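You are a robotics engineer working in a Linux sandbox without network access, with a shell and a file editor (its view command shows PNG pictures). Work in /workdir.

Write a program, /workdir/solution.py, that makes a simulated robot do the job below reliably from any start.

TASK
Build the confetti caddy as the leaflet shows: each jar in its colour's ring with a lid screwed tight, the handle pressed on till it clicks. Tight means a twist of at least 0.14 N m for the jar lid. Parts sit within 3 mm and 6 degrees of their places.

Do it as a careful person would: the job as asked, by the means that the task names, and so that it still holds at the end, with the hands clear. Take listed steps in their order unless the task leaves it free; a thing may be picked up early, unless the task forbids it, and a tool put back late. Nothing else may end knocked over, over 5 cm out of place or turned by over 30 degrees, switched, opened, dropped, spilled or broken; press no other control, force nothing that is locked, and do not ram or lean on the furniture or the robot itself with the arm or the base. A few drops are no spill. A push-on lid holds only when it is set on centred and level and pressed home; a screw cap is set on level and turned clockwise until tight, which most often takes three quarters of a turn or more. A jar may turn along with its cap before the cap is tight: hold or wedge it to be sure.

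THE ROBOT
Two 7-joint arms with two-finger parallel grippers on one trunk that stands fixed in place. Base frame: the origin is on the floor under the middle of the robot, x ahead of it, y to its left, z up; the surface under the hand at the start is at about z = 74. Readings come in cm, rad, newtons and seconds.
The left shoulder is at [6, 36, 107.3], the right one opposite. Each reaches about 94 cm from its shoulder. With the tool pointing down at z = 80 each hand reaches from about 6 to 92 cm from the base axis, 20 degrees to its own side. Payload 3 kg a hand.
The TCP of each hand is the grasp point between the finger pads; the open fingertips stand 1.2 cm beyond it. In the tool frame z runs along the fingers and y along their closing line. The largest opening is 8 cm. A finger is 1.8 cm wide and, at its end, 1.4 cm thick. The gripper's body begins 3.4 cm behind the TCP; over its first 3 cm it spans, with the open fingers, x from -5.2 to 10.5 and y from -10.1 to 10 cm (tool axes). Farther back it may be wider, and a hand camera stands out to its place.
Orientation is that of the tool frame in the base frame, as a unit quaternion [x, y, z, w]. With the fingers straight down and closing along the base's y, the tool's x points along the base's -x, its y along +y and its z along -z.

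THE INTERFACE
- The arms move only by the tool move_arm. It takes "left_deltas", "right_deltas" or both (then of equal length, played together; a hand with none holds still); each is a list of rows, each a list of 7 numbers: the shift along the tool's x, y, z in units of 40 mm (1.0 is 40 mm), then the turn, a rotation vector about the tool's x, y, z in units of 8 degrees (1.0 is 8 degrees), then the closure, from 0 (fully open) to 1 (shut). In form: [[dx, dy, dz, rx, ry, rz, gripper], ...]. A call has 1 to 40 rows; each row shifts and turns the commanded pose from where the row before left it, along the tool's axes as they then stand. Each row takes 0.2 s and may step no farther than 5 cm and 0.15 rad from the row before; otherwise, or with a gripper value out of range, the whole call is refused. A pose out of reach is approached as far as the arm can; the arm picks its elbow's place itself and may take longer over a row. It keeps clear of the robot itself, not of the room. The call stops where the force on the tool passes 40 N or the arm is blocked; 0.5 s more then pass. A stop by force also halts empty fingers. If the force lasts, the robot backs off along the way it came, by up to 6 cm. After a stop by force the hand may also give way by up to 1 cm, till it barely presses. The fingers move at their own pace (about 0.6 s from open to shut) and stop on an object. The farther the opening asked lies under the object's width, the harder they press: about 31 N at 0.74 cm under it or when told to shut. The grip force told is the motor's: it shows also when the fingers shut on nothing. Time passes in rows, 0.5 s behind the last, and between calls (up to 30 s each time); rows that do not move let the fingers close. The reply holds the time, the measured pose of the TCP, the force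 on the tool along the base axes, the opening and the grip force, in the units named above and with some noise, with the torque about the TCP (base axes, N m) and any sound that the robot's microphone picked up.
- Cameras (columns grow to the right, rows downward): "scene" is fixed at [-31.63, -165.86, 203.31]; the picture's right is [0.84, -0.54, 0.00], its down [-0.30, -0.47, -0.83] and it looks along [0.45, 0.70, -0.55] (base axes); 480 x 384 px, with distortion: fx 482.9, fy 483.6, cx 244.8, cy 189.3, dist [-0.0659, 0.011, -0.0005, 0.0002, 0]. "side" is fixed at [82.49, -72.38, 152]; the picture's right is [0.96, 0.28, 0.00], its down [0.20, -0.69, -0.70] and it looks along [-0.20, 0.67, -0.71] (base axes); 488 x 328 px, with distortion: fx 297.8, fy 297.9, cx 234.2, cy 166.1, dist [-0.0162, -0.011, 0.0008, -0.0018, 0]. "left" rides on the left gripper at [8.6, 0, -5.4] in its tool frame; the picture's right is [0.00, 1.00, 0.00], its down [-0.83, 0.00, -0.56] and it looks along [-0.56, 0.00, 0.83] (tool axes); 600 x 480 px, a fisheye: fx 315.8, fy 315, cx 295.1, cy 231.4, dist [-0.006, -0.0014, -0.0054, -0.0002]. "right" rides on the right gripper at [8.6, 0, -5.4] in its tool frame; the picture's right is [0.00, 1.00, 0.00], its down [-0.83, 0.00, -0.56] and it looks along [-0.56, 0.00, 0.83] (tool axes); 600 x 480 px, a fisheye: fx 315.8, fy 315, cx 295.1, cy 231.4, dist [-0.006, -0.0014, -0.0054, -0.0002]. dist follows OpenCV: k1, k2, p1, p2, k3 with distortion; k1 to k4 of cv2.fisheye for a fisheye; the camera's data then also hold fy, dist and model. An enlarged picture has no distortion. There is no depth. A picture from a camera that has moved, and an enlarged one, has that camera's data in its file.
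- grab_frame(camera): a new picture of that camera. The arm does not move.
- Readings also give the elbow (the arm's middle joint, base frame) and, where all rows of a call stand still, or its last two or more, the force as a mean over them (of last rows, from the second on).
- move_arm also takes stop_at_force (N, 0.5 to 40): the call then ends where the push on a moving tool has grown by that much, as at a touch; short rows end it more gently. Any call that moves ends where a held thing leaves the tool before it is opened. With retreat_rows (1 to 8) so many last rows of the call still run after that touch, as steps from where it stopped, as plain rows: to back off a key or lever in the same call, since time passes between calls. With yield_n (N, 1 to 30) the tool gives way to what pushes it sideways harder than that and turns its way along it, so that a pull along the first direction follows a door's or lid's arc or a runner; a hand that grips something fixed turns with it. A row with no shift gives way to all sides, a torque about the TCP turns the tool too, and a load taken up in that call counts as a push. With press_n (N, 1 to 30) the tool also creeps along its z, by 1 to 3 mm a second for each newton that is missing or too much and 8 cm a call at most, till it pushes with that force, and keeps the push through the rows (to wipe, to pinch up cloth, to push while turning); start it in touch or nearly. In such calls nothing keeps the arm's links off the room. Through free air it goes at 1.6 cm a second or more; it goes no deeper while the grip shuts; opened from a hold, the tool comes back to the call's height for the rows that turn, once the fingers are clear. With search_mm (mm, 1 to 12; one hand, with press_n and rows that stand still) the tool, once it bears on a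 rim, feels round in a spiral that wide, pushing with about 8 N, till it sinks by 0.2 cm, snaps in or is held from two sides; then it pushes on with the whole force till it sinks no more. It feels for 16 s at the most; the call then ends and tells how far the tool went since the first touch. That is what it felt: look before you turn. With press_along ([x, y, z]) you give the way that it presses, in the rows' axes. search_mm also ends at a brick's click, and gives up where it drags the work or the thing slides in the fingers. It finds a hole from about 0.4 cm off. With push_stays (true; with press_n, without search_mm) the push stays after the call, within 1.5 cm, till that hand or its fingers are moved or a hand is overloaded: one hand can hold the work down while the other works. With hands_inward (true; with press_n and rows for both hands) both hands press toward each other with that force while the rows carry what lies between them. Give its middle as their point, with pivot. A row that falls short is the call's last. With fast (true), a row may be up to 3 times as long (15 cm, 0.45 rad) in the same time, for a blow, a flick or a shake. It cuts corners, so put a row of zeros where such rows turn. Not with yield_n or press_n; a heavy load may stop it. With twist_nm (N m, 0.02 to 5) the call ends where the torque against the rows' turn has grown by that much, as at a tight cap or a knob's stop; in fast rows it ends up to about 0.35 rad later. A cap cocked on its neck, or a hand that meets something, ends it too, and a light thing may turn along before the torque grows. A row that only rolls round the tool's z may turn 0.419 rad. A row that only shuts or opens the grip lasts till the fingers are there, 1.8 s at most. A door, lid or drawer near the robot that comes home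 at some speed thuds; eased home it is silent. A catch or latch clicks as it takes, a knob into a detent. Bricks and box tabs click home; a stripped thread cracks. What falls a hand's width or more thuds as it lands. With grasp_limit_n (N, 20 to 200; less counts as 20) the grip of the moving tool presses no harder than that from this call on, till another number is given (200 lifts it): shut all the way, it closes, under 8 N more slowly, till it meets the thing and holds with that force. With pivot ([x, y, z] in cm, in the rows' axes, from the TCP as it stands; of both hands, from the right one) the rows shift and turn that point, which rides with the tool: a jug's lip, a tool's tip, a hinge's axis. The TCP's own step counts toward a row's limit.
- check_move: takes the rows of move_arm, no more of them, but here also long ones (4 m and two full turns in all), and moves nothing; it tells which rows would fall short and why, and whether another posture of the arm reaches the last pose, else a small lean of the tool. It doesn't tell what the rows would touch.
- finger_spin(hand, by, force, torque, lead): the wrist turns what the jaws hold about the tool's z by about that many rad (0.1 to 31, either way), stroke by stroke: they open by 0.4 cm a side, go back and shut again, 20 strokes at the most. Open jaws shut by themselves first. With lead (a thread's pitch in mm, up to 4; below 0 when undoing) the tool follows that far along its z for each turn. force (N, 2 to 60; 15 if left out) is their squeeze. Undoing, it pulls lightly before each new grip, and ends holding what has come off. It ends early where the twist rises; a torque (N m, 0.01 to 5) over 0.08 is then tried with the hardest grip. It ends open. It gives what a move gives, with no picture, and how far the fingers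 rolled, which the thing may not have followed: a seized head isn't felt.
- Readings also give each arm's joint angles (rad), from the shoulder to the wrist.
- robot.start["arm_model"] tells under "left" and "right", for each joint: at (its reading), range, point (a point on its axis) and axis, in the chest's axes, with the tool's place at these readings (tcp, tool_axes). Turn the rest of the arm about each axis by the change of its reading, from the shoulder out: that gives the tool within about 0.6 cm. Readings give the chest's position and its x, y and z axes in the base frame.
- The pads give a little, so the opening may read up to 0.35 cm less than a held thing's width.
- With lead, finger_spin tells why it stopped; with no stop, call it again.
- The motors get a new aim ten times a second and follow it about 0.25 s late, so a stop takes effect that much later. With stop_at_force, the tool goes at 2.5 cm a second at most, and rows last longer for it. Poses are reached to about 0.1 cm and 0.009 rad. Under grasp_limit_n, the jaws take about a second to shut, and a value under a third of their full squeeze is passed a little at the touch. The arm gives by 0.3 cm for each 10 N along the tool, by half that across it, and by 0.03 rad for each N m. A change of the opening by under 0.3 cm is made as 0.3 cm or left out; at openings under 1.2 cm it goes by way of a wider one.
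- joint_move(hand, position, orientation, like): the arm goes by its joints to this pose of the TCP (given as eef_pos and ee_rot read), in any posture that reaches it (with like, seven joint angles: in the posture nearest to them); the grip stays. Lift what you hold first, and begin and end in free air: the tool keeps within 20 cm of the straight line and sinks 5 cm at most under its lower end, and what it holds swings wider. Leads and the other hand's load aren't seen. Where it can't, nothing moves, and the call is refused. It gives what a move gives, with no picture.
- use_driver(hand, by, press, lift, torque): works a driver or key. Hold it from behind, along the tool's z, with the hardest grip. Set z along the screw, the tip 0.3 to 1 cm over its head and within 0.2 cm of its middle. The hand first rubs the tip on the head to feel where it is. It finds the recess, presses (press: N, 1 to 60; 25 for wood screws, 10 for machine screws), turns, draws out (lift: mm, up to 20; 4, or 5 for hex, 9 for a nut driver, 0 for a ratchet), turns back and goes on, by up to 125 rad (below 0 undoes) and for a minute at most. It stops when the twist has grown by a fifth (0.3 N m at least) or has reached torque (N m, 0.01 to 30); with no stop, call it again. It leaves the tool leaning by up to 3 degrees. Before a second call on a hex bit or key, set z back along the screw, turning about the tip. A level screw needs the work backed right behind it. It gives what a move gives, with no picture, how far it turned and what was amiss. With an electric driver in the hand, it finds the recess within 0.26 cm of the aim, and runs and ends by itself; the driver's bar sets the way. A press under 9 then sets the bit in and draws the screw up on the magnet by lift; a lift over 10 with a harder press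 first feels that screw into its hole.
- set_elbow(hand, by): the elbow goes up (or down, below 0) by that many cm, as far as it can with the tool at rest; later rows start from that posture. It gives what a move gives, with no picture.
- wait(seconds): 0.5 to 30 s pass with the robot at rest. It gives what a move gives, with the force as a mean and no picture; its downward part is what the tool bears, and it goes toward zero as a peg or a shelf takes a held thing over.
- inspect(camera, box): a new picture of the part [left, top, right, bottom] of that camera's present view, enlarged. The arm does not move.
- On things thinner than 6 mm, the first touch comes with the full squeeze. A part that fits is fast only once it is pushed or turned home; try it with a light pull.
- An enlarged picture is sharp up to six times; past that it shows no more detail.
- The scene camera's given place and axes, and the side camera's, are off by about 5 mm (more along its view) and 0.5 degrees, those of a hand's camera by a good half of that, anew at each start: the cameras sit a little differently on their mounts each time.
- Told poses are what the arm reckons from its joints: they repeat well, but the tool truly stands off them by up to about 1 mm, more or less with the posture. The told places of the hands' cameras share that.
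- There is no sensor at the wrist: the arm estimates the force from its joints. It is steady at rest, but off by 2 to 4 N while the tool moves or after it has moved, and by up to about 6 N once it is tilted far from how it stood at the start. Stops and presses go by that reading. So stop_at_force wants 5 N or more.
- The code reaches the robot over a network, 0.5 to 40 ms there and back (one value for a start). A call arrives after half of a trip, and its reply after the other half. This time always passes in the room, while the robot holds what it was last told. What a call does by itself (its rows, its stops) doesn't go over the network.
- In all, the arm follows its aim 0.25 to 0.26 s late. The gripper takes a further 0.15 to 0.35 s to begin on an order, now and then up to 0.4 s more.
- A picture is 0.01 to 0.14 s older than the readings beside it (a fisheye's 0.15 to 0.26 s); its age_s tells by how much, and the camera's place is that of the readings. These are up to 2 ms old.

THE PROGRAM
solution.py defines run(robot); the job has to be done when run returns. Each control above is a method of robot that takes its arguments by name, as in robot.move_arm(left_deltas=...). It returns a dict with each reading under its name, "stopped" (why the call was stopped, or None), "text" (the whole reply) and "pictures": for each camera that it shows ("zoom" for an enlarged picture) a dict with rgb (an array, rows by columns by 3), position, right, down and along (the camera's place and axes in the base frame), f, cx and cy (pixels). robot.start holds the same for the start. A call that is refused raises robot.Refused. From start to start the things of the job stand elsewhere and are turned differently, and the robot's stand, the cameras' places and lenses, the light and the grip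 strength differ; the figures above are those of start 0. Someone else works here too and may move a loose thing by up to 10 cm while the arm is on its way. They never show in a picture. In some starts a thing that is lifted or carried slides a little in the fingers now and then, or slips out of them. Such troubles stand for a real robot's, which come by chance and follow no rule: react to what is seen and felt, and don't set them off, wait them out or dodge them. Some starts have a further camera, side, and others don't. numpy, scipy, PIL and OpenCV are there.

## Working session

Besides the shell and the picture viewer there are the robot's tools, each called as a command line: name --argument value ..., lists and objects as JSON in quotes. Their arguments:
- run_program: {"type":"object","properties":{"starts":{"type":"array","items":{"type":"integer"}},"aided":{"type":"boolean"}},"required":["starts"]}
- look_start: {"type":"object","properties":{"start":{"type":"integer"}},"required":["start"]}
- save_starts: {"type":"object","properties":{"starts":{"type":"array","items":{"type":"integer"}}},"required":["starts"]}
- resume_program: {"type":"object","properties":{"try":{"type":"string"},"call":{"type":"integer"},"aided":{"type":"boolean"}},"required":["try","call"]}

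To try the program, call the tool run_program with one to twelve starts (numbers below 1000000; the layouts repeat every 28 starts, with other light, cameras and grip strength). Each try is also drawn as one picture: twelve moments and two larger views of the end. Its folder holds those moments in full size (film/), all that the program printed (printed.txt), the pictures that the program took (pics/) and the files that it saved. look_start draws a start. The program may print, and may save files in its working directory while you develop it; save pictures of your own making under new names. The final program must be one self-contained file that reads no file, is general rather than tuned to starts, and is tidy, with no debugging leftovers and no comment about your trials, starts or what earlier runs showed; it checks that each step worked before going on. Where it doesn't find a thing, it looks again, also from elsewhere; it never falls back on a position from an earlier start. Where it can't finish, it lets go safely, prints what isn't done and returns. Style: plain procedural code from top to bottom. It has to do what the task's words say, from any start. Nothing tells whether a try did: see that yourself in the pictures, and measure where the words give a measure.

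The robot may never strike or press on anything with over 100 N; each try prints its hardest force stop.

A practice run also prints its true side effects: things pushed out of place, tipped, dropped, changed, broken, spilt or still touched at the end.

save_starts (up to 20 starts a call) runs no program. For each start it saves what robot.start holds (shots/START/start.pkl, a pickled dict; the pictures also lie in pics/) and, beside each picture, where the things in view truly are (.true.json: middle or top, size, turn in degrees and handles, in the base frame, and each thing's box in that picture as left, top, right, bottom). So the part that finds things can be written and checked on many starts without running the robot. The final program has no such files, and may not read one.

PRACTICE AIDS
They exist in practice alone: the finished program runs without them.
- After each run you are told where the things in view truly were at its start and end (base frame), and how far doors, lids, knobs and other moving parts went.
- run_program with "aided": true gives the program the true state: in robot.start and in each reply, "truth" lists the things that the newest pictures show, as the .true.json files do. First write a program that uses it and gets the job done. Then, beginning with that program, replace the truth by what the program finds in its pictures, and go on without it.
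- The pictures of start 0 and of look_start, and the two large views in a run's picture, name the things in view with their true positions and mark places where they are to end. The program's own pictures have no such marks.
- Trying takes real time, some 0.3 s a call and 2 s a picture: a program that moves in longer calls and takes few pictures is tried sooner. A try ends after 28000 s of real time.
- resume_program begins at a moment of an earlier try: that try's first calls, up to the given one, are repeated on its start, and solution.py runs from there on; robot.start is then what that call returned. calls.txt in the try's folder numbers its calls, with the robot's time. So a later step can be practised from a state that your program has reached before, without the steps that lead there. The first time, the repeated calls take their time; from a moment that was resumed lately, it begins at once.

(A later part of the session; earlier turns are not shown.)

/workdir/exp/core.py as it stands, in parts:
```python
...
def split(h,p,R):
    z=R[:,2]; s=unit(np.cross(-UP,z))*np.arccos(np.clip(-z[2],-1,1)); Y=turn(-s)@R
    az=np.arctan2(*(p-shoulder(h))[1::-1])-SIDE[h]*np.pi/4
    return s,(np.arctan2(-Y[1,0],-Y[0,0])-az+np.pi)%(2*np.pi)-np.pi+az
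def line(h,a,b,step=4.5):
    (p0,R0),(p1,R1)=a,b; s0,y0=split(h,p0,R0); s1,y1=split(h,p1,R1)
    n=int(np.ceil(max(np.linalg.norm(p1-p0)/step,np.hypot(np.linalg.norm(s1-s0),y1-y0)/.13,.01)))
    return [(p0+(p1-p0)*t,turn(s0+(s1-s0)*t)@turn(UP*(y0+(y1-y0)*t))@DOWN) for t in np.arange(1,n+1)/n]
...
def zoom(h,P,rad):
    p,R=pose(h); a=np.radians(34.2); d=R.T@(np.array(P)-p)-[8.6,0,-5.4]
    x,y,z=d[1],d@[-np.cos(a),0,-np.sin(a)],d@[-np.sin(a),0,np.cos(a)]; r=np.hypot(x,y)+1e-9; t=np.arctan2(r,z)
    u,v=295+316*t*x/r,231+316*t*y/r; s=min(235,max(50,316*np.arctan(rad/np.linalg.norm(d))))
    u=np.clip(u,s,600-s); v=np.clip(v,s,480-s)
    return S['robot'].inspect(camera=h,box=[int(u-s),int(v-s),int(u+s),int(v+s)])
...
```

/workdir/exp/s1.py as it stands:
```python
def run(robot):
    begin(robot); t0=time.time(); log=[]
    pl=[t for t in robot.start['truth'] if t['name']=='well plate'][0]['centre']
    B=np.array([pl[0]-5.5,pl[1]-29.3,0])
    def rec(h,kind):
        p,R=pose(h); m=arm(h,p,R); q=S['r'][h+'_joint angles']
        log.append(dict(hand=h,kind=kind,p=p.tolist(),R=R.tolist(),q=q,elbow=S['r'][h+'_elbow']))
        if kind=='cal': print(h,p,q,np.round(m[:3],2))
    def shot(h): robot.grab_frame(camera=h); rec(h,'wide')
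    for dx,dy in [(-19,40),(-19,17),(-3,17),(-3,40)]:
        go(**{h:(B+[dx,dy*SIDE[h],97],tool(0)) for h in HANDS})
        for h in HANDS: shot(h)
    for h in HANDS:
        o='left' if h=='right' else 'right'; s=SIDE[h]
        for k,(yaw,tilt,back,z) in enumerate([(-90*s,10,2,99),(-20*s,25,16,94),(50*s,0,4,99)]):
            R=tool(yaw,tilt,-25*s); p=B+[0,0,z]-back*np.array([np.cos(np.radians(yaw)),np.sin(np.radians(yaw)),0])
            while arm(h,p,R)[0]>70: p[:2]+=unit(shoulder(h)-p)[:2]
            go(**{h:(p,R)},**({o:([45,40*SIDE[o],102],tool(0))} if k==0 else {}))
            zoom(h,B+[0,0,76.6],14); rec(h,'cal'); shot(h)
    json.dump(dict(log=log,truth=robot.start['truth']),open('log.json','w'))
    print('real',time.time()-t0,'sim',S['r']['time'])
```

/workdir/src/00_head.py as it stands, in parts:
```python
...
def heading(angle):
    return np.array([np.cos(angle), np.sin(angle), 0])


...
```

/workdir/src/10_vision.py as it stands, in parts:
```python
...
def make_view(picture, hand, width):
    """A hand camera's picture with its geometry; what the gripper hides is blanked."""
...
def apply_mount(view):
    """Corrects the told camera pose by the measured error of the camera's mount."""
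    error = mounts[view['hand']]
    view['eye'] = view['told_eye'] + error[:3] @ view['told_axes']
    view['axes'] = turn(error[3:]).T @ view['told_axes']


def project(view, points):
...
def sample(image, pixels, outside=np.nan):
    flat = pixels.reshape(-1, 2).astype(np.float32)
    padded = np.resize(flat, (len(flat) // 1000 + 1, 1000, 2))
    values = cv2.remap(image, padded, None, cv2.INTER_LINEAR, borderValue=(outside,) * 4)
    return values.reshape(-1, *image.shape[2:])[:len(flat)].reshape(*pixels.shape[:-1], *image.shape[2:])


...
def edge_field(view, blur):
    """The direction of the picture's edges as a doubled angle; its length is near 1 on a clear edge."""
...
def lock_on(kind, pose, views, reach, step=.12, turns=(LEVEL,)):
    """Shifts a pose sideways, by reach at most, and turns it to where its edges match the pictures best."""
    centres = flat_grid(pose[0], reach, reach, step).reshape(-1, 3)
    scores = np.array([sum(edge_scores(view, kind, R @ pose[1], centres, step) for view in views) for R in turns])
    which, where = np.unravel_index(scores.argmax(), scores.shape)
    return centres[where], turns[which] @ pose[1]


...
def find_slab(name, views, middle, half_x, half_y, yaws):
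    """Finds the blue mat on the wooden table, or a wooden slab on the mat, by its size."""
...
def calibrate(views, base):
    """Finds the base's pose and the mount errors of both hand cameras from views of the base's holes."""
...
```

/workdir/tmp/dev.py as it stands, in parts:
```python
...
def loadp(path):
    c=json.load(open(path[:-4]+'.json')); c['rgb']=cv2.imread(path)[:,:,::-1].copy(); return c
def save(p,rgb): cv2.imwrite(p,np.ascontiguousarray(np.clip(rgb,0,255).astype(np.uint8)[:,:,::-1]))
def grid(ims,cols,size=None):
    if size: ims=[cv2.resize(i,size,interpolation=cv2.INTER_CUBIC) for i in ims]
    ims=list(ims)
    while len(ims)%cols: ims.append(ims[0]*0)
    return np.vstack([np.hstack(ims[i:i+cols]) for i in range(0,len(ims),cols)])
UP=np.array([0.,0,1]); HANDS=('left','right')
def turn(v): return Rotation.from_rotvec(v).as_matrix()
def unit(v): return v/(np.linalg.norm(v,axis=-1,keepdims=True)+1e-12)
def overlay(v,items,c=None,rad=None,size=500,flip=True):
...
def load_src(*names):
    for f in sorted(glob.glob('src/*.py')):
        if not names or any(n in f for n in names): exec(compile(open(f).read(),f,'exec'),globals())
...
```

View /workdir/tmp/m.png

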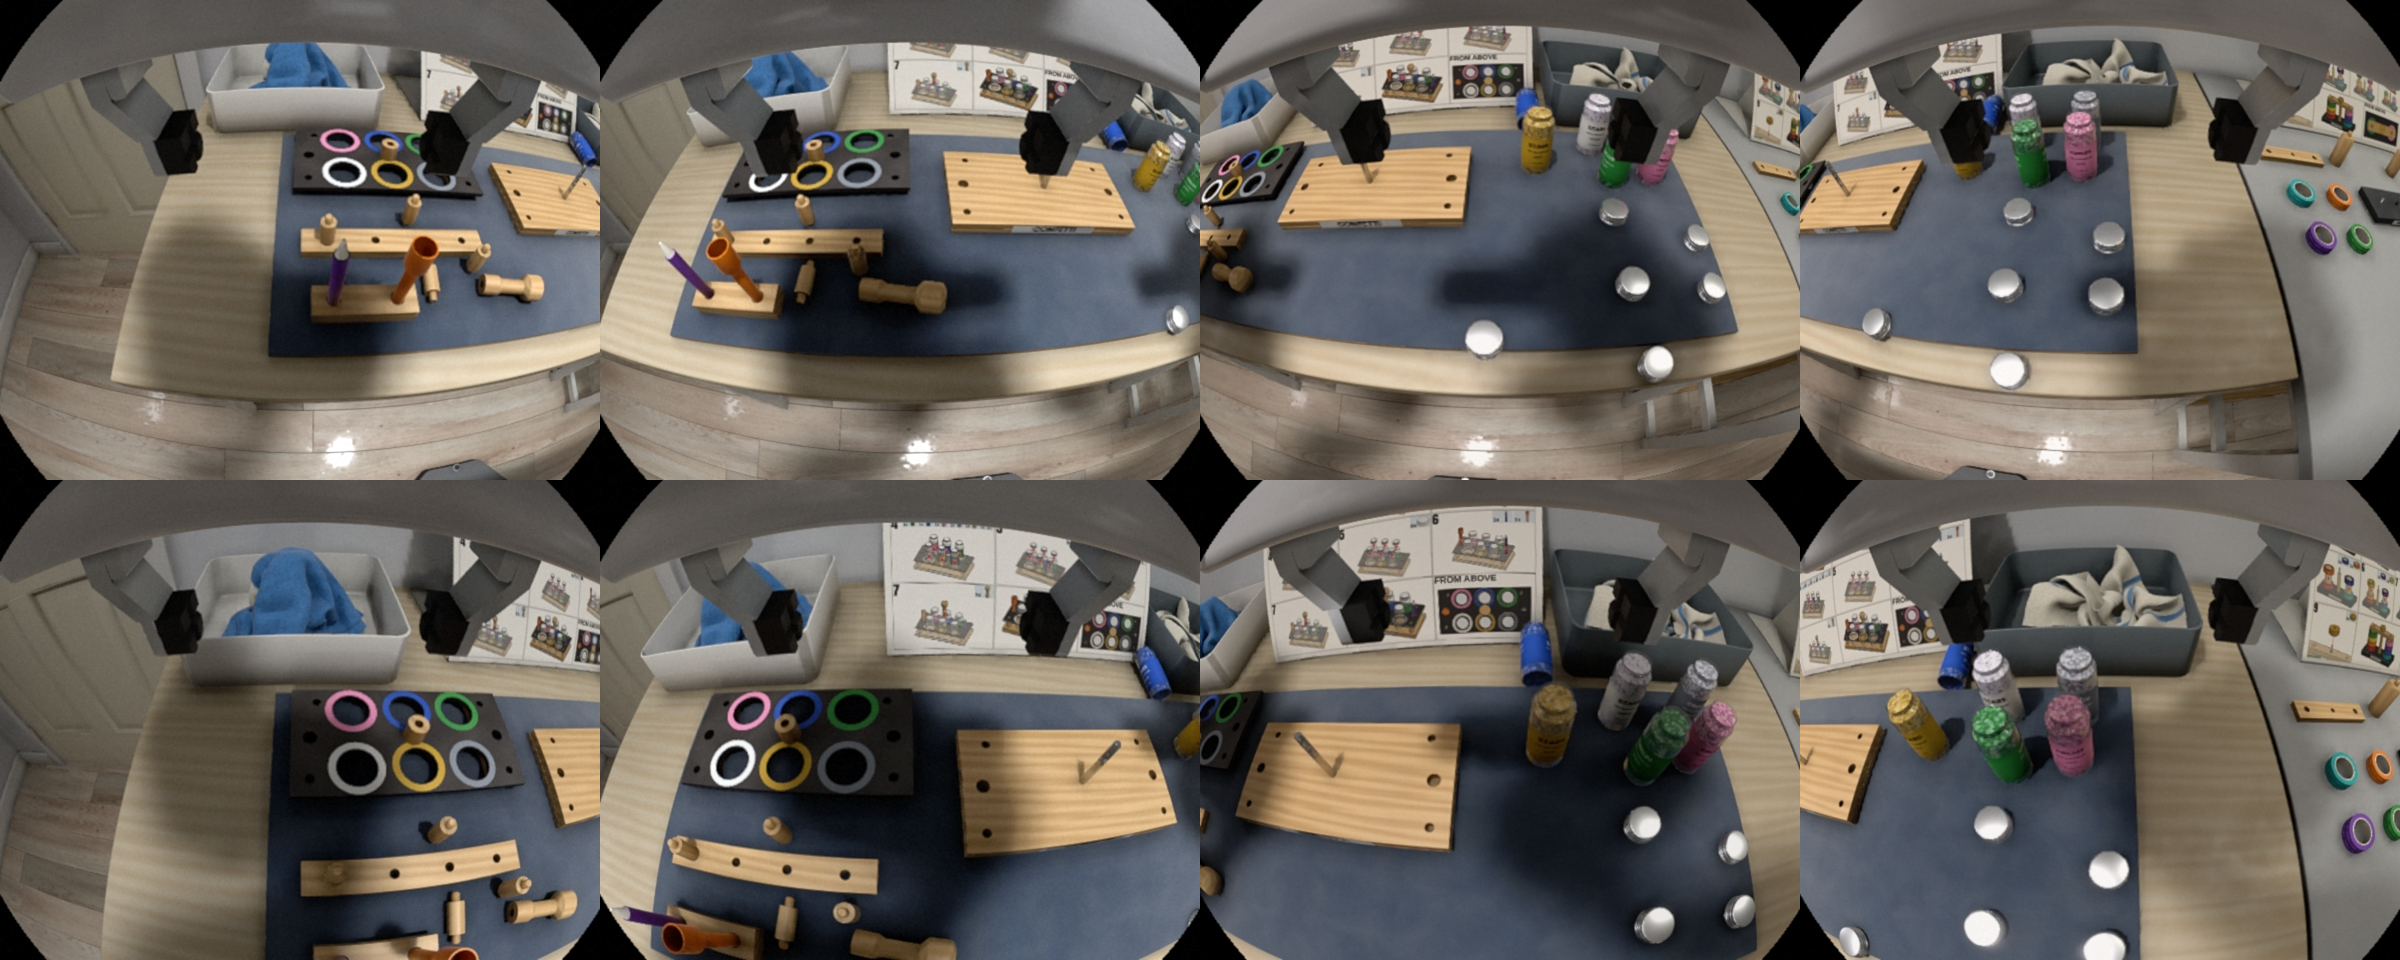

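```bash
cd /workdir && python - <<'EOF'
s=open('exp/s1.py').read()
s=s.replace("""        for h in HANDS: shot(h)
""","""        for h in HANDS: shot(h)
        if dy==17 or dy==40:
            T=robot.start['truth']
            for nm in ('green','jar lid','white'):
                c=[t for t in T if t['name'].startswith(nm)][0]['centre']; zoom('right',c,5.5 if nm!='jar lid' else 3)
""").replace("        if kind=='cal': print(h,p,q,np.round(m[:3],2))\n","")
open('exp/s2.py','w').write(s)
open('solution.py','w').write(open('exp/core.py').read()+s)
EOF
```

```text
(no output)
```

run_program --starts '[0,4,5,6,7,8,9,13]' --aided true

```text
start 0: the program ran to its end; ended at 26 s after 42 calls; force stops 0; side effects: none; picture: runs/018_start0/film.png
truly, at the start (base frame, cm): wooden pillar middle [65.9, 38.8, 77.5], turned -90.0 degrees; wooden pillar middle [65.9, 33.6, 77.5], turned -90.0 degrees; wooden pillar middle [70.0, 27.2, 77.2], turned -11.0 degrees; wooden pillar middle [55.7, 28.5, 77.2], turned -165.0 degrees; well plate middle [79.4, 30.0, 77.4], turned -90.0 degrees; white confetti jar middle [85.3, -27.4, 79.2], turned 1.0 degrees; gold confetti jar middle [64.4, -23.0, 79.2], turned 134.0 degrees; silver confetti jar middle [81.9, -34.4, 79.2], turned 155.0 degrees; pink confetti jar middle [74.0, -40.2, 79.2], turned 82.0 degrees; blue confetti jar middle [73.7, -22.8, 79.2], turned -34.0 degrees; green confetti jar middle [74.0, -31.9, 79.2], turned -22.0 degrees; confetti scoop middle [58.6, 32.5, 80.0], turned -90.0 degrees; picker pen middle [58.6, 38.5, 80.4], turned -90.0 degrees; jar lid middle [52.0, -22.9, 74.7], turned -107.0 degrees; jar lid middle [60.4, -29.8, 75.5], turned -172.0 degrees; jar lid middle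 [58.6, -36.9, 75.5], turned 90.0 degrees
truly, at the end (base frame, cm): wooden pillar middle [65.9, 38.8, 77.5], turned -90.0 degrees; wooden pillar middle [65.9, 33.6, 77.5], turned -90.0 degrees; wooden pillar middle [70.0, 27.2, 77.2], turned -11.0 degrees; wooden pillar middle [55.7, 28.5, 77.2], turned -165.0 degrees; well plate middle [79.4, 30.0, 77.4], turned -90.0 degrees; white confetti jar middle [85.3, -27.4, 79.2], turned 1.0 degrees; gold confetti jar middle [64.4, -23.0, 79.2], turned 134.0 degrees; silver confetti jar middle [81.9, -34.4, 79.2], turned 155.0 degrees; pink confetti jar middle [74.0, -40.2, 79.2], turned 82.0 degrees; blue confetti jar middle [73.7, -22.8, 79.2], turned -34.0 degrees; green confetti jar middle [74.0, -31.9, 79.2], turned -22.0 degrees; confetti scoop middle [58.6, 32.5, 80.0], turned -90.0 degrees; picker pen middle [58.6, 38.5, 80.4], turned -90.0 degrees; jar lid middle [52.0, -22.9, 74.7], turned -107.0 degrees; jar lid middle [60.4, -29.8, 75.5], turned -172.0 degrees; jar lid middle [58.6, -36.9, 75.5], turned 90.0 degrees
real 52.83466053009033 sim 25.6

start 4: the program ran to its end; ended at 27 s after 42 calls; force stops 0; side effects: none; picture: runs/018_start4/film.png
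truly, at the start (base frame, cm): wooden pillar middle [70.9, 33.8, 77.5], turned -90.0 degrees; wooden pillar middle [70.9, 28.6, 77.5], turned -90.0 degrees; wooden pillar middle [70.9, 23.4, 77.5], turned -90.0 degrees; wooden pillar middle [59.3, 12.7, 77.2], turned 155.0 degrees; well plate middle [84.4, 25.0, 77.4], turned -90.0 degrees; white confetti jar middle [56.9, -38.1, 78.4], turned 28.0 degrees; gold confetti jar middle [87.6, -27.8, 79.2], turned -170.0 degrees; silver confetti jar middle [87.6, -41.9, 79.2], turned 0.0 degrees; pink confetti jar middle [79.9, -39.3, 79.2], turned -16.0 degrees; blue confetti jar middle [88.5, -34.5, 79.2], turned 93.0 degrees; green confetti jar middle [79.4, -33.7, 79.2], turned 0.0 degrees; confetti scoop middle [63.6, 27.5, 80.0], turned -90.0 degrees; picker pen middle [63.6, 33.5, 80.4], turned -90.0 degrees; jar lid middle [60.5, -23.4, 75.5], turned 150.0 degrees; jar lid middle [64.4, -36.7, 75.5], turned 76.0 degrees; jar lid middle [67.9, -44.9, 75.5], turned -5.0 degrees
truly, at the end (base frame, cm): wooden pillar middle [70.9, 33.8, 77.5], turned -90.0 degrees; wooden pillar middle [70.9, 28.6, 77.5], turned -90.0 degrees; wooden pillar middle [70.9, 23.4, 77.5], turned -90.0 degrees; wooden pillar middle [59.3, 12.7, 77.2], turned 155.0 degrees; well plate middle [84.4, 25.0, 77.4], turned -90.0 degrees; white confetti jar middle [56.9, -38.1, 78.4], turned 28.0 degrees; gold confetti jar middle [87.6, -27.8, 79.2], turned -170.0 degrees; silver confetti jar middle [87.6, -41.9, 79.2], turned 0.0 degrees; pink confetti jar middle [79.9, -39.3, 79.2], turned -16.0 degrees; blue confetti jar middle [88.5, -34.5, 79.2], turned 93.0 degrees; green confetti jar middle [79.4, -33.7, 79.2], turned 0.0 degrees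; confetti scoop middle [63.6, 27.5, 80.0], turned -90.0 degrees; picker pen middle [63.6, 33.5, 80.4], turned -90.0 degrees; jar lid middle [60.5, -23.4, 75.5], turned 150.0 degrees; jar lid middle [64.4, -36.7, 75.5], turned 76.0 degrees; jar lid middle [67.9, -44.9, 75.5], turned -5.0 degrees
real 47.895039558410645 sim 27.1

start 5: the program ran to its end; ended at 27 s after 42 calls; force stops 0; side effects: none; picture: runs/018_start5/film.png
truly, at the start (base frame, cm): wooden pillar middle [67.8, 33.4, 77.2], turned 65.0 degrees; wooden pillar middle [70.9, 38.6, 77.5], turned -90.0 degrees; wooden pillar middle [75.3, 32.2, 77.2], turned 20.0 degrees; wooden pillar middle [61.8, -0.6, 77.2], turned 16.0 degrees; well plate middle [84.4, 35.0, 77.4], turned -90.0 degrees; white confetti jar middle [88.9, -21.9, 79.2], turned -43.0 degrees; gold confetti jar middle [83.6, -15.4, 79.2], turned -171.0 degrees; silver confetti jar middle [87.5, -33.2, 79.2], turned -25.0 degrees; pink confetti jar middle [77.1, -35.3, 79.2], turned 90.0 degrees; blue confetti jar middle [88.9, -8.5, 79.2], turned 157.0 degrees; green confetti jar middle [79.4, -25.7, 79.2], turned 57.0 degrees; confetti scoop middle [63.6, 37.5, 80.0], turned -90.0 degrees; picker pen middle [63.6, 43.5, 80.4], turned -90.0 degrees; jar lid middle [66.0, -8.7, 75.5], turned -28.0 degrees; jar lid middle [63.6, -23.7, 75.5], turned 90.0 degrees; jar lid middle [63.6, -31.9, 75.5], turned 90.0 degrees
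truly, at the end (base frame, cm): wooden pillar middle [67.8, 33.4, 77.2], turned 65.0 degrees; wooden pillar middle [70.9, 38.6, 77.5], turned -90.0 degrees; wooden pillar middle [75.3, 32.2, 77.2], turned 20.0 degrees; wooden pillar middle [61.8, -0.6, 77.2], turned 16.0 degrees; well plate middle [84.4, 35.0, 77.4], turned -90.0 degrees; white confetti jar middle [88.9, -21.9, 79.2], turned -43.0 degrees; gold confetti jar middle [83.6, -15.4, 79.2], turned -171.0 degrees; silver confetti jar middle [87.5, -33.2, 79.2], turned -25.0 degrees; pink confetti jar middle [77.1, -35.3, 79.2], turned 90.0 degrees; blue confetti jar middle [88.9, -8.5, 79.2], turned 157.0 degrees; green confetti jar middle [79.4, -25.7, 79.2], turned 57.0 degrees; confetti scoop middle [63.6, 37.5, 80.0], turned -90.0 degrees; picker pen middle [63.6, 43.5, 80.4], turned -90.0 degrees; jar lid middle [66.0, -8.7, 75.5], turned -28.0 degrees; jar lid middle [63.6, -23.7, 75.5], turned 90.0 degrees; jar lid middle [63.6, -31.9, 75.5], turned 90.0 degrees
real 49.46279692649841 sim 26.6

start 6: the program ran to its end; ended at 26 s after 42 calls; force stops 0; side effects: none; picture: runs/018_start6/film.png
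truly, at the start (base frame, cm): wooden pillar middle [57.4, 29.4, 77.2], turned 172.0 degrees; wooden pillar middle [60.9, 33.6, 77.5], turned -90.0 degrees; wooden pillar middle [63.3, 28.3, 77.2], turned -157.0 degrees; wooden pillar middle [50.0, 23.9, 77.2], turned 128.0 degrees; well plate middle [74.4, 30.0, 77.4], turned -90.0 degrees; white confetti jar middle [79.7, -25.8, 79.2], turned 4.0 degrees; gold confetti jar middle [80.8, -14.3, 79.2], turned 64.0 degrees; silver confetti jar middle [63.6, -16.6, 79.2], turned 95.0 degrees; pink confetti jar middle [66.4, -35.0, 79.2], turned 36.0 degrees; blue confetti jar middle [69.7, -17.2, 79.2], turned -91.0 degrees; green confetti jar middle [73.9, -27.0, 79.2], turned -63.0 degrees; confetti scoop middle [53.6, 32.5, 80.0], turned -90.0 degrees; picker pen middle [53.6, 38.5, 80.4], turned -90.0 degrees; jar lid middle [55.0, -18.9, 75.5], turned -131.0 degrees; jar lid middle [73.0, -38.4, 75.5], turned 178.0 degrees; jar lid middle [58.2, -34.8, 75.5], turned -114.0 degrees
truly, at the end (base frame, cm): wooden pillar middle [57.4, 29.4, 77.2], turned 172.0 degrees; wooden pillar middle [60.9, 33.6, 77.5], turned -90.0 degrees; wooden pillar middle [63.3, 28.3, 77.2], turned -157.0 degrees; wooden pillar middle [50.0, 23.9, 77.2], turned 128.0 degrees; well plate middle [74.4, 30.0, 77.4], turned -90.0 degrees; white confetti jar middle [79.7, -25.8, 79.2], turned 4.0 degrees; gold confetti jar middle [80.8, -14.3, 79.2], turned 64.0 degrees; silver confetti jar middle [63.6, -16.6, 79.2], turned 95.0 degrees; pink confetti jar middle [66.4, -35.0, 79.2], turned 36.0 degrees; blue confetti jar middle [69.7, -17.2, 79.2], turned -91.0 degrees; green confetti jar middle [73.9, -27.0, 79.2], turned -63.0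 degrees; confetti scoop middle [53.6, 32.5, 80.0], turned -90.0 degrees; picker pen middle [53.6, 38.5, 80.4], turned -90.0 degrees; jar lid middle [55.0, -18.9, 75.5], turned -131.0 degrees; jar lid middle [73.0, -38.4, 75.5], turned 178.0 degrees; jar lid middle [58.2, -34.8, 75.5], turned -114.0 degrees
real 53.10433506965637 sim 25.8

start 7: the program ran to its end; ended at 27 s after 42 calls; force stops 0; side effects: none; picture: runs/018_start7/film.png
truly, at the start (base frame, cm): wooden pillar middle [60.9, 43.8, 77.5], turned -90.0 degrees; wooden pillar middle [60.9, 38.6, 77.5], turned -90.0 degrees; wooden pillar middle [60.9, 33.4, 77.5], turned -90.0 degrees; wooden pillar middle [81.0, 19.1, 77.2], turned 134.0 degrees; well plate middle [74.4, 35.0, 77.4], turned -90.0 degrees; white confetti jar middle [61.3, -11.9, 79.2], turned 105.0 degrees; gold confetti jar middle [73.5, -13.1, 79.2], turned -119.0 degrees; silver confetti jar middle [77.1, -32.8, 79.2], turned 180.0 degrees; pink confetti jar middle [70.4, -34.9, 79.2], turned 136.0 degrees; blue confetti jar middle [81.3, -10.7, 79.2], turned -39.0 degrees; green confetti jar middle [66.4, -25.0, 79.2], turned 101.0 degrees; confetti scoop middle [53.6, 37.5, 80.0], turned -90.0 degrees; picker pen middle [53.6, 43.5, 80.4], turned -90.0 degrees; jar lid middle [47.2, -13.3, 74.7], turned -87.0 degrees; jar lid middle [54.5, -26.7, 75.5], turned -153.0 degrees; jar lid middle [53.6, -31.9, 75.5], turned 90.0 degrees
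truly, at the end (base frame, cm): wooden pillar middle [60.9, 43.8, 77.5], turned -90.0 degrees; wooden pillar middle [60.9, 38.6, 77.5], turned -90.0 degrees; wooden pillar middle [60.9, 33.4, 77.5], turned -90.0 degrees; wooden pillar middle [81.0, 19.1, 77.2], turned 134.0 degrees; well plate middle [74.4, 35.0, 77.4], turned -90.0 degrees; white confetti jar middle [61.3, -11.9, 79.2], turned 105.0 degrees; gold confetti jar middle [73.5, -13.1, 79.2], turned -119.0 degrees; silver confetti jar middle [77.1, -32.8, 79.2], turned 180.0 degrees; pink confetti jar middle [70.4, -34.9, 79.2], turned 136.0 degrees; blue confetti jar middle [81.3, -10.7, 79.2], turned -39.0 degrees; green confetti jar middle [66.4, -25.0, 79.2], turned 101.0 degrees; confetti scoop middle [53.6, 37.5, 80.0], turned -90.0 degrees; picker pen middle [53.6, 43.5, 80.4], turned -90.0 degrees; jar lid middle [47.2, -13.3, 74.7], turned -87.0 degrees; jar lid middle [54.5, -26.7, 75.5], turned -153.0 degrees; jar lid middle [53.6, -31.9, 75.5], turned 90.0 degrees
real 49.78823208808899 sim 26.9

start 8: the program ran to its end; ended at 27 s after 42 calls; force stops 0; side effects: none; picture: runs/018_start8/film.png
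truly, at the start (base frame, cm): wooden pillar middle [65.9, 33.8, 77.5], turned -90.0 degrees; wooden pillar middle [65.9, 28.6, 77.5], turned -90.0 degrees; wooden pillar middle [68.5, 23.8, 77.2], turned -108.0 degrees; wooden pillar middle [69.2, 10.2, 77.2], turned 86.0 degrees; well plate middle [79.4, 25.0, 77.4], turned -90.0 degrees; white confetti jar middle [57.9, -19.6, 79.2], turned -156.0 degrees; gold confetti jar middle [56.6, -27.8, 79.2], turned -74.0 degrees; silver confetti jar middle [55.0, -45.2, 79.2], turned -160.0 degrees; pink confetti jar middle [78.3, -44.0, 79.2], turned -165.0 degrees; blue confetti jar middle [82.6, -28.1, 79.2], turned 68.0 degrees; green confetti jar middle [72.4, -34.5, 79.2], turned 83.0 degrees; confetti scoop middle [58.6, 27.5, 80.0], turned -90.0 degrees; picker pen middle [58.6, 33.5, 80.4], turned -90.0 degrees; jar lid middle [79.9, -22.3, 75.5], turned 167.0 degrees; jar lid middle [59.3, -37.5, 75.5], turned 132.0 degrees; jar lid middle [65.7, -36.6, 75.5], turned -161.0 degrees
truly, at the end (base frame, cm): wooden pillar middle [65.9, 33.8, 77.5], turned -90.0 degrees; wooden pillar middle [65.9, 28.6, 77.5], turned -90.0 degrees; wooden pillar middle [68.5, 23.8, 77.2], turned -108.0 degrees; wooden pillar middle [69.2, 10.2, 77.2], turned 86.0 degrees; well plate middle [79.4, 25.0, 77.4], turned -90.0 degrees; white confetti jar middle [57.9, -19.6, 79.2], turned -156.0 degrees; gold confetti jar middle [56.6, -27.8, 79.2], turned -74.0 degrees; silver confetti jar middle [55.0, -45.2, 79.2], turned -160.0 degrees; pink confetti jar middle [78.3, -44.0, 79.2], turned -165.0 degrees; blue confetti jar middle [82.6, -28.1, 79.2], turned 68.0 degrees; green confetti jar middle [72.4, -34.5, 79.2],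 turned 83.0 degrees; confetti scoop middle [58.6, 27.5, 80.0], turned -90.0 degrees; picker pen middle [58.6, 33.5, 80.4], turned -90.0 degrees; jar lid middle [79.9, -22.3, 75.5], turned 167.0 degrees; jar lid middle [59.3, -37.5, 75.5], turned 132.0 degrees; jar lid middle [65.7, -36.6, 75.5], turned -161.0 degrees
real 50.63008451461792 sim 27.0

start 9: the program ran to its end; ended at 25 s after 42 calls; force stops 0; side effects: none; picture: runs/018_start9/film.png
truly, at the start (base frame, cm): wooden pillar middle [65.9, 38.8, 77.5], turned -90.0 degrees; wooden pillar middle [70.4, 27.3, 77.2], turned 136.0 degrees; wooden pillar middle [65.9, 28.4, 77.5], turned -90.0 degrees; wooden pillar middle [62.4, 23.0, 77.2], turned 163.0 degrees; well plate middle [79.4, 30.0, 77.4], turned -90.0 degrees; white confetti jar middle [82.6, -28.7, 79.2], turned 0.0 degrees; gold confetti jar middle [77.0, -15.8, 79.2], turned 86.0 degrees; silver confetti jar middle [85.0, -39.3, 79.2], turned 40.0 degrees; pink confetti jar middle [74.3, -33.2, 79.2], turned 145.0 degrees; blue confetti jar middle [62.3, -13.7, 79.2], turned 82.0 degrees; green confetti jar middle [76.5, -26.1, 79.2], turned -35.0 degrees; confetti scoop middle [58.6, 32.5, 80.0], turned -90.0 degrees; picker pen middle [58.6, 38.5, 80.4], turned -90.0 degrees; jar lid middle [53.0, -30.3, 75.2], turned 53.0 degrees; jar lid middle [59.3, -24.7, 75.5], turned -81.0 degrees; jar lid middle [58.8, -38.9, 75.5], turned 118.0 degrees
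truly, at the end (base frame, cm): wooden pillar middle [65.9, 38.8, 77.5], turned -90.0 degrees; wooden pillar middle [70.4, 27.3, 77.2], turned 136.0 degrees; wooden pillar middle [65.9, 28.4, 77.5], turned -90.0 degrees; wooden pillar middle [62.4, 23.0, 77.2], turned 163.0 degrees; well plate middle [79.4, 30.0, 77.4], turned -90.0 degrees; white confetti jar middle [82.6, -28.7, 79.2], turned 0.0 degrees; gold confetti jar middle [77.0, -15.8, 79.2], turned 86.0 degrees; silver confetti jar middle [85.0, -39.3, 79.2], turned 40.0 degrees; pink confetti jar middle [74.3, -33.2, 79.2], turned 145.0 degrees; blue confetti jar middle [62.3, -13.7, 79.2], turned 82.0 degrees; green confetti jar middle [76.5, -26.1, 79.2], turned -35.0 degrees; confetti scoop middle [58.6, 32.5, 80.0], turned -90.0 degrees; picker pen middle [58.6, 38.5, 80.4], turned -90.0 degrees; jar lid middle [53.0, -30.3, 75.2], turned 53.0 degrees; jar lid middle [59.3, -24.7, 75.5], turned -81.0 degrees; jar lid middle [58.8, -38.9, 75.5], turned 118.0 degrees
real 51.29369235038757 sim 25.3

start 13: the program ran to its end; ended at 27 s after 42 calls; force stops 0; side effects: none; picture: runs/018_start13/film.png
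truly, at the start (base frame, cm): wooden pillar middle [55.9, 48.8, 77.5], turned -90.0 degrees; wooden pillar middle [55.9, 43.6, 77.5], turned -90.0 degrees; wooden pillar middle [55.9, 38.4, 77.5], turned -90.0 degrees; wooden pillar middle [46.6, 18.7, 77.2], turned -58.0 degrees; well plate middle [69.4, 40.0, 77.4], turned -90.0 degrees; white confetti jar middle [53.9, -12.8, 79.2], turned 132.0 degrees; gold confetti jar middle [74.3, -12.1, 79.2], turned -114.0 degrees; silver confetti jar middle [72.6, -26.9, 79.2], turned 0.0 degrees; pink confetti jar middle [64.4, -26.9, 79.2], turned 0.0 degrees; blue confetti jar middle [75.8, -5.1, 79.2], turned 131.0 degrees; green confetti jar middle [67.1, -18.7, 79.2], turned 2.0 degrees; confetti scoop middle [48.6, 42.5, 80.0], turned -90.0 degrees; picker pen middle [48.6, 48.5, 80.4], turned -90.0 degrees; jar lid middle [46.9, -8.3, 75.5], turned 170.0 degrees; jar lid middle [48.6, -18.7, 75.5], turned 90.0 degrees; jar lid middle [61.3, -19.8, 75.5], turned 22.0 degrees
truly, at the end (base frame, cm): wooden pillar middle [55.9, 48.8, 77.5], turned -90.0 degrees; wooden pillar middle [55.9, 43.6, 77.5], turned -90.0 degrees; wooden pillar middle [55.9, 38.4, 77.5], turned -90.0 degrees; wooden pillar middle [46.6, 18.7, 77.2], turned -58.0 degrees; well plate middle [69.4, 40.0, 77.4], turned -90.0 degrees; white confetti jar middle [53.9, -12.8, 79.2], turned 132.0 degrees; gold confetti jar middle [74.3, -12.1, 79.2], turned -114.0 degrees; silver confetti jar middle [72.6, -26.9, 79.2], turned 0.0 degrees; pink confetti jar middle [64.4, -26.9, 79.2], turned 0.0 degrees; blue confetti jar middle [75.8, -5.1, 79.2], turned 131.0 degrees; green confetti jar middle [67.1, -18.7, 79.2], turned 2.0 degrees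; confetti scoop middle [48.6, 42.5, 80.0], turned -90.0 degrees; picker pen middle [48.6, 48.5, 80.4], turned -90.0 degrees; jar lid middle [46.9, -8.3, 75.5], turned 170.0 degrees; jar lid middle [48.6, -18.7, 75.5], turned 90.0 degrees; jar lid middle [61.3, -19.8, 75.5], turned 22.0 degrees
real 53.26225543022156 sim 27.2
```

```bash
cd /workdir && cat >> tmp/dev.py <<'EOF'
import pickle,os
def survey(d,cache=True):
    L=json.load(open(d+'log.json')); scene.clear(); parts.clear(); mounts.update(left=np.zeros(6),right=np.zeros(6))
    W=[make_view(loadp(f),'left' if 'left' in f else 'right',8) for f in sorted(glob.glob(d+'pics/*_left.png')+glob.glob(d+'pics/*_right.png'))]
    zs=sorted(glob.glob(d+'pics/*zoom.png'))
    Z=[make_view(loadp(f),HANDS[i//3],8) for i,f in enumerate(zs[-6:])]
    X=[make_view(loadp(f),'right',8) for f in zs[:-6]]
    if cache and os.path.exists(d+'cal.pkl'):
        m,base,mat=pickle.load(open(d+'cal.pkl','rb')); mounts.update(m)
    else:
        mat,s=find_slab('mat',W[4:6],np.array([65,0]),45,75,np.radians(np.arange(-12,13,2)))
        base,s2=find_slab('base',W[4:6],mat[0],17,44,np.radians(np.arange(-12,13,2)))
        base=lock_on('base',base,W[4:8],2,.25,turn(np.arange(-.3,.31,.02)[:,None]*UP))
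        base,n=calibrate(W[2:]+Z,base); base,n=calibrate(W[2:]+Z,base)
        mat=lock_on('mat',(mat[0],base[1]),W[2:10],2,.25); mat,ag=fit('mat',mat,W[2:10],[1,1,0,0,0,.01])
        pickle.dump((dict(mounts),base,mat),open(d+'cal.pkl','wb'))
    for v in W+Z+X: apply_mount(v)
    scene.update(base=base,mat=mat)
    return L['truth'],W,Z,X
SURVEYS=sorted(glob.glob('runs/01[78]_start*/'),key=lambda d:int(d.split('start')[1][:-1]))
EOF
cat > tmp/t10.py <<'EOF'
exec(open('tmp/dev.py').read()); load_src('00','10')
T,W,Z,X=survey('runs/018_start%s/'%sys.argv[1]); ims=[]
for k,(nm,kind) in enumerate((('green','jar'),('jar lid','lid'),('white','jar'))):
    c=np.array([t for t in T if t['name'].startswith(nm)][0]['centre'])
    ps,ag=fit(kind,(c,LEVEL),X[k::3],[.3,.3,.3,0,0,0]); print(nm,ps[0]-c,ag)
    ims+=[overlay(v,[(kind,(c,LEVEL))],c,5.2 if kind=='jar' else 2.6,520) for v in X[k::3]]
save('tmp/m.png',grid(ims,4))
EOF
python tmp/t10.py 13
```

```text
green [0.057 0.06  0.109] [0.515 0.533 0.543 0.501]
jar lid [ 0.078  0.057 -0.006] [0.631 0.658 0.119 0.58 ]
white [0.052 0.07  0.054] [0.446 0.569 0.64  0.609]
```

View /workdir/tmp/m.png

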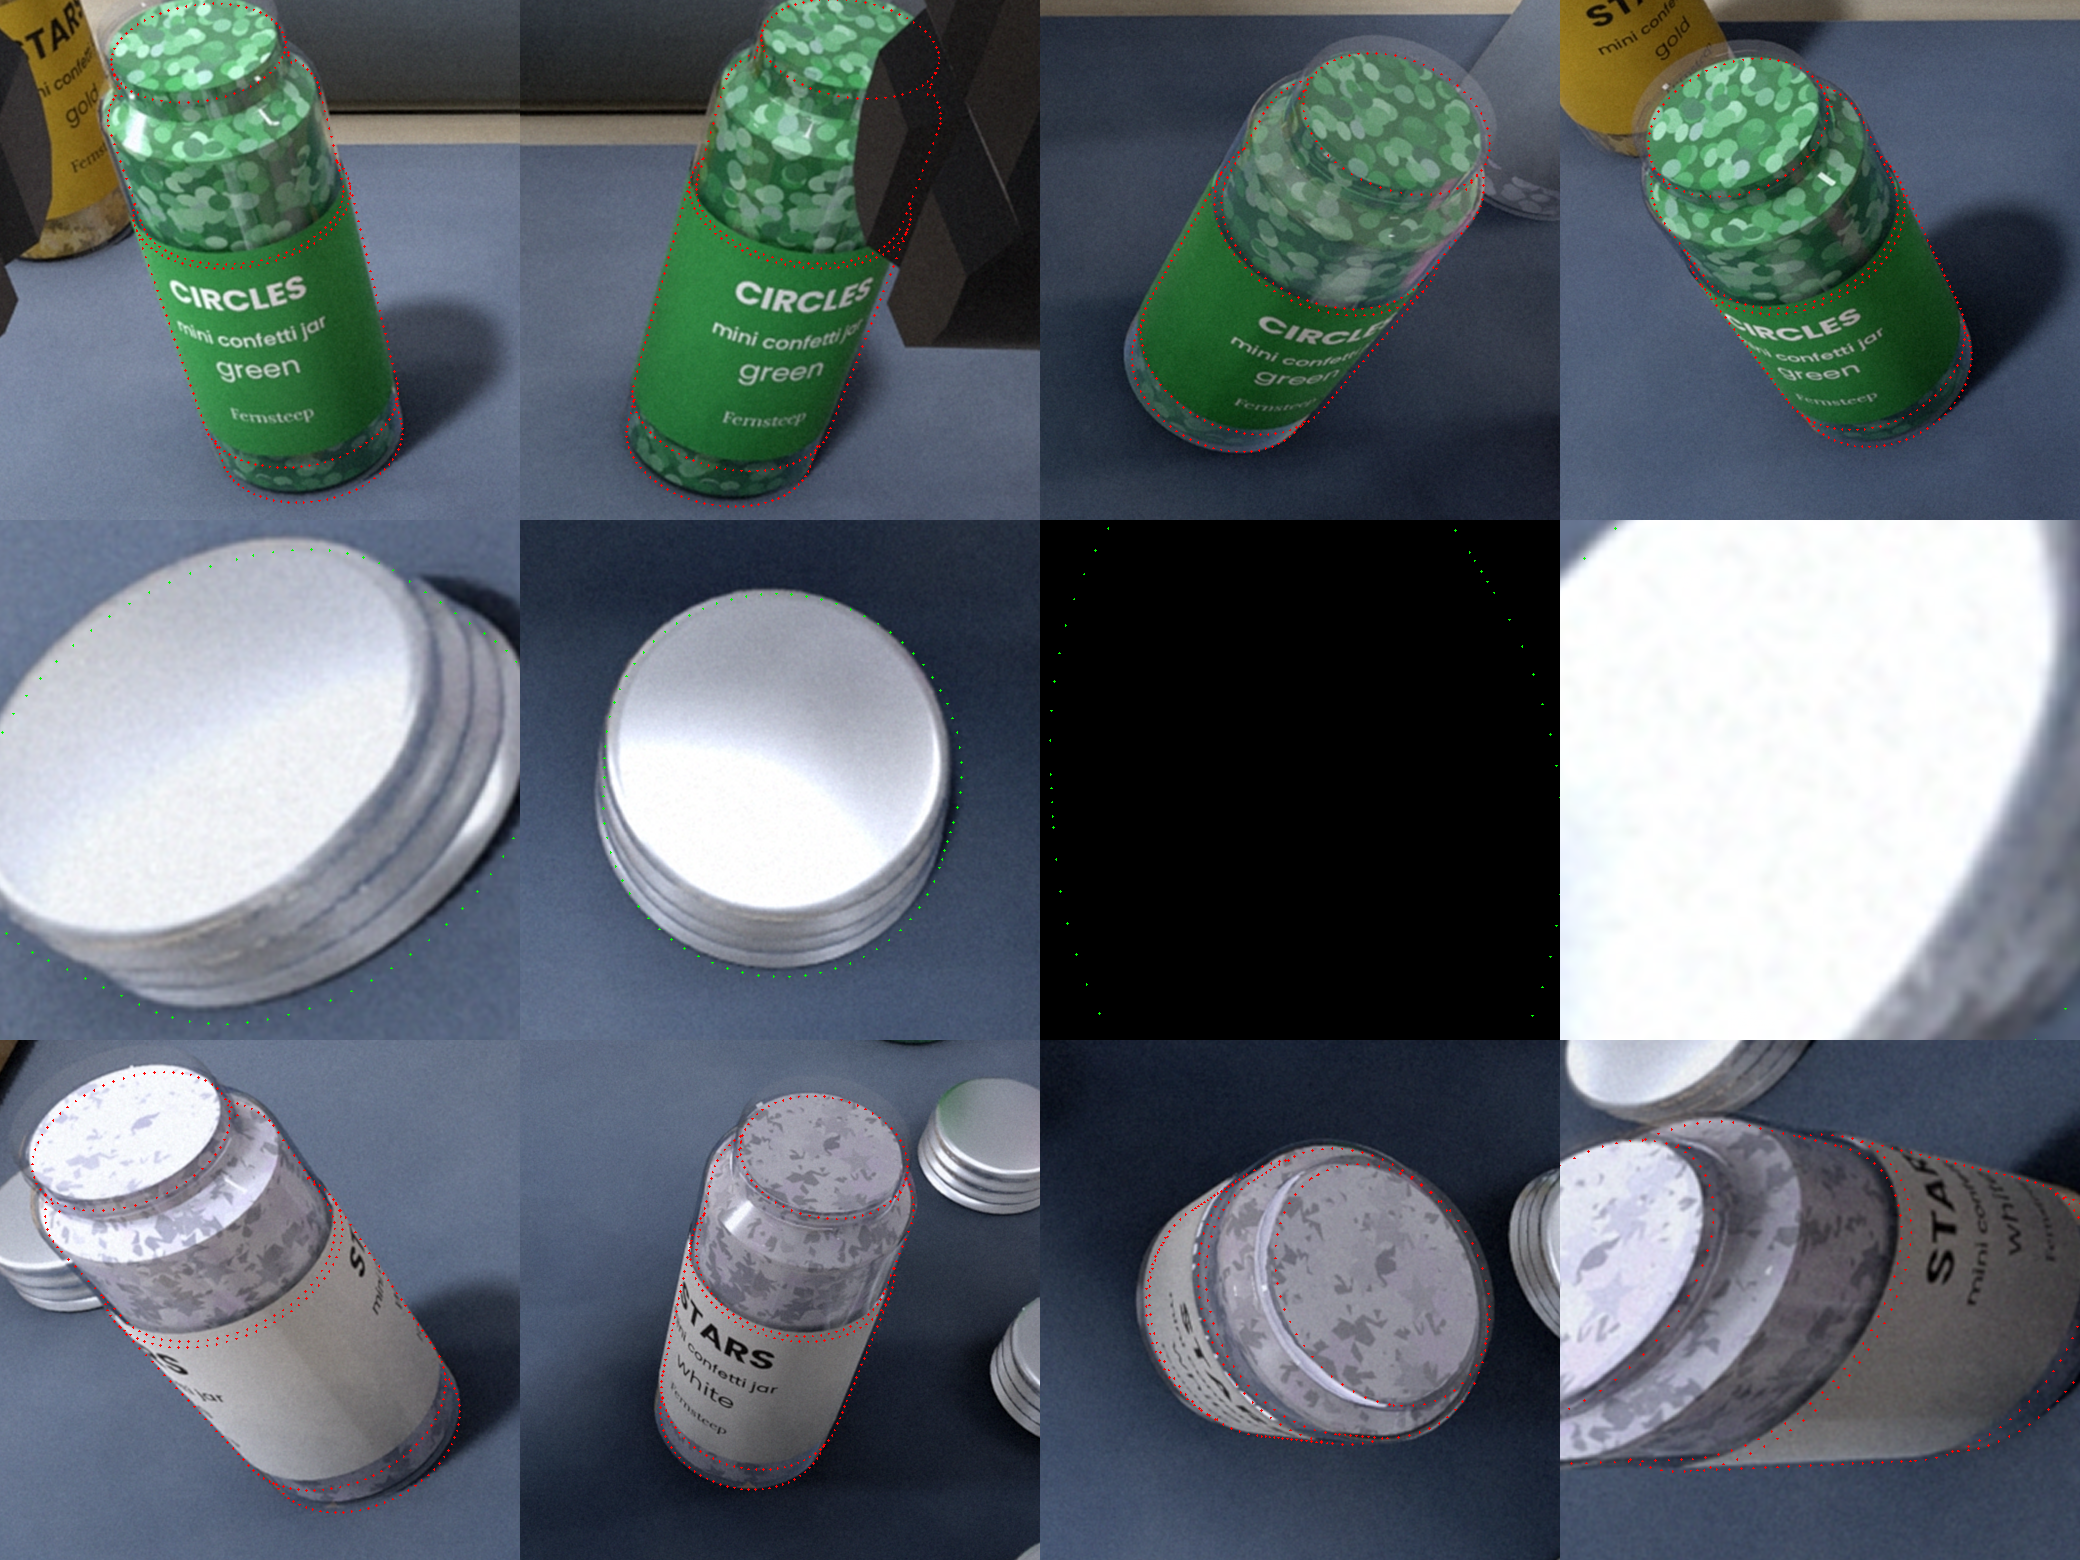

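```bash
cd /workdir && cat > tmp/t11.py <<'EOF'
exec(open('tmp/dev.py').read()); load_src('00','10')
def energy(kind,items,rs,hs):
    front=np.zeros((len(hs),len(rs))); back=front.copy(); sil=front.copy(); cnt=[front.copy() for _ in range(3)]
    for v,(p,R) in items:
        e=(v['eye']-p)@R; b=np.arctan2(e[1],e[0]); F=edge_field(v,1.5)
        for acc,c,angs in ((front,cnt[0],np.linspace(-1.2,1.2,25)),(back,cnt[1],np.pi+np.linspace(-1.2,1.2,25)),(sil,cnt[2],np.array([-1,1])*np.arccos(rs.mean()/np.hypot(*e[:2])) if np.hypot(*e[:2])>6 else [])):
            for a in angs:
                o=heading(a+b); P=p+(rs[None,:,None]*o+hs[:,None,None]*UP)@R.T; t=R@(UP if acc is sil else np.cross(UP,o))
                u=project(v,P); d=unit(project(v,P+.1*t)-u); f=sample(F,u,0)
                acc+=f[...,0]*(d[...,1]**2-d[...,0]**2)-f[...,1]*2*d[...,0]*d[...,1]; c+=np.abs(f).sum(-1)>0
    return [a/(c+1) for a,c in zip((front,back,sil),cnt)]
def show(maps,rs,hs,k=3):
    out=[]
    for m in maps:
        im=cv2.resize(cv2.applyColorMap(np.clip(m*300,0,255).astype(np.uint8),cv2.COLORMAP_INFERNO)[::-1,:,::-1].copy(),None,fx=k,fy=k,interpolation=cv2.INTER_NEAREST)
        for h in np.arange(np.ceil(hs[0]*2)/2,hs[-1],.5):
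            y=int((hs[-1]-h)/.02*k+k/2); cv2.line(im,(0,y),(im.shape[1],y),(0,120,120),1); cv2.putText(im,'%.1f'%h,(0,y-2),0,.4,(0,255,255))
        for r in np.arange(np.ceil(rs[0]*2)/2,rs[-1],.5):
            x=int((r-rs[0])/.02*k+k/2); cv2.line(im,(x,0),(x,im.shape[0]),(0,120,120),1); cv2.putText(im,'%.1f'%r,(x+2,12),0,.4,(0,255,255))
        out.append(im)
    return np.hstack(out)
def peaks(m,rs,hs,th=.3):
    mx=cv2.dilate(m.astype(np.float32),np.ones((9,9)))
    return [(round(rs[j],2),round(hs[i],2),round(m[i,j],2)) for i,j in zip(*np.where((m.astype(np.float32)>=mx)&(m>th)))]
if __name__=='__main__' and len(sys.argv)==1:
  items={'jar':[],'lid':[]}
  for d in sorted(glob.glob('runs/018_start*/')):
    T,W,Z,X=survey(d)
    for k,(nm,kind) in enumerate((('green','jar'),('jar lid','lid'),('white','jar'))):
        t=[t for t in T if t['name'].startswith(nm)][0]; c=np.array(t['centre'])
        if kind=='lid' and abs(c[2]-75.25)<.1: continue
        ps,ag=fit(kind,(c,LEVEL),X[k::3],[.3,.3,0,0,0,0]); 
        items[kind]+=[(v,ps) for v in X[k::3]]
  rs=np.arange(1,2.2,.02); hs=np.arange(-4.8,4.8,.02); M=energy('jar',items['jar'],rs,hs); a=show(M,rs,hs)
  for m in M[:2]: print(np.array(peaks(m,rs,hs)).tolist())
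  hs=np.arange(-1.2,1.2,.02); M=energy('lid',items['lid'],rs,hs); b=show(M,rs,hs)
  for m in M[:2]: print(np.array(peaks(m,rs,hs)).tolist())
  save('tmp/m.png',np.hstack([a,np.vstack([b,np.zeros((a.shape[0]-b.shape[0],b.shape[1],3))])]))
EOF
python tmp/t11.py
```

```text
[[1.88, -4.26, 0.69], [1.9, -3.16, 0.65], [1.92, 1.44, 0.59], [1.8, 3.1, 0.53], [1.36, 3.54, 0.4], [1.38, 4.12, 0.53]]
[[1.36, 4.14, 0.59], [1.42, 4.48, 0.3]]
[[1.68, -0.68, 0.84], [1.32, -0.66, 0.36], [1.64, -0.02, 0.51], [1.66, 0.18, 0.54], [1.82, 0.32, 0.5], [1.58, 0.58, 0.8]]
[[1.6, 0.64, 0.79]]
```

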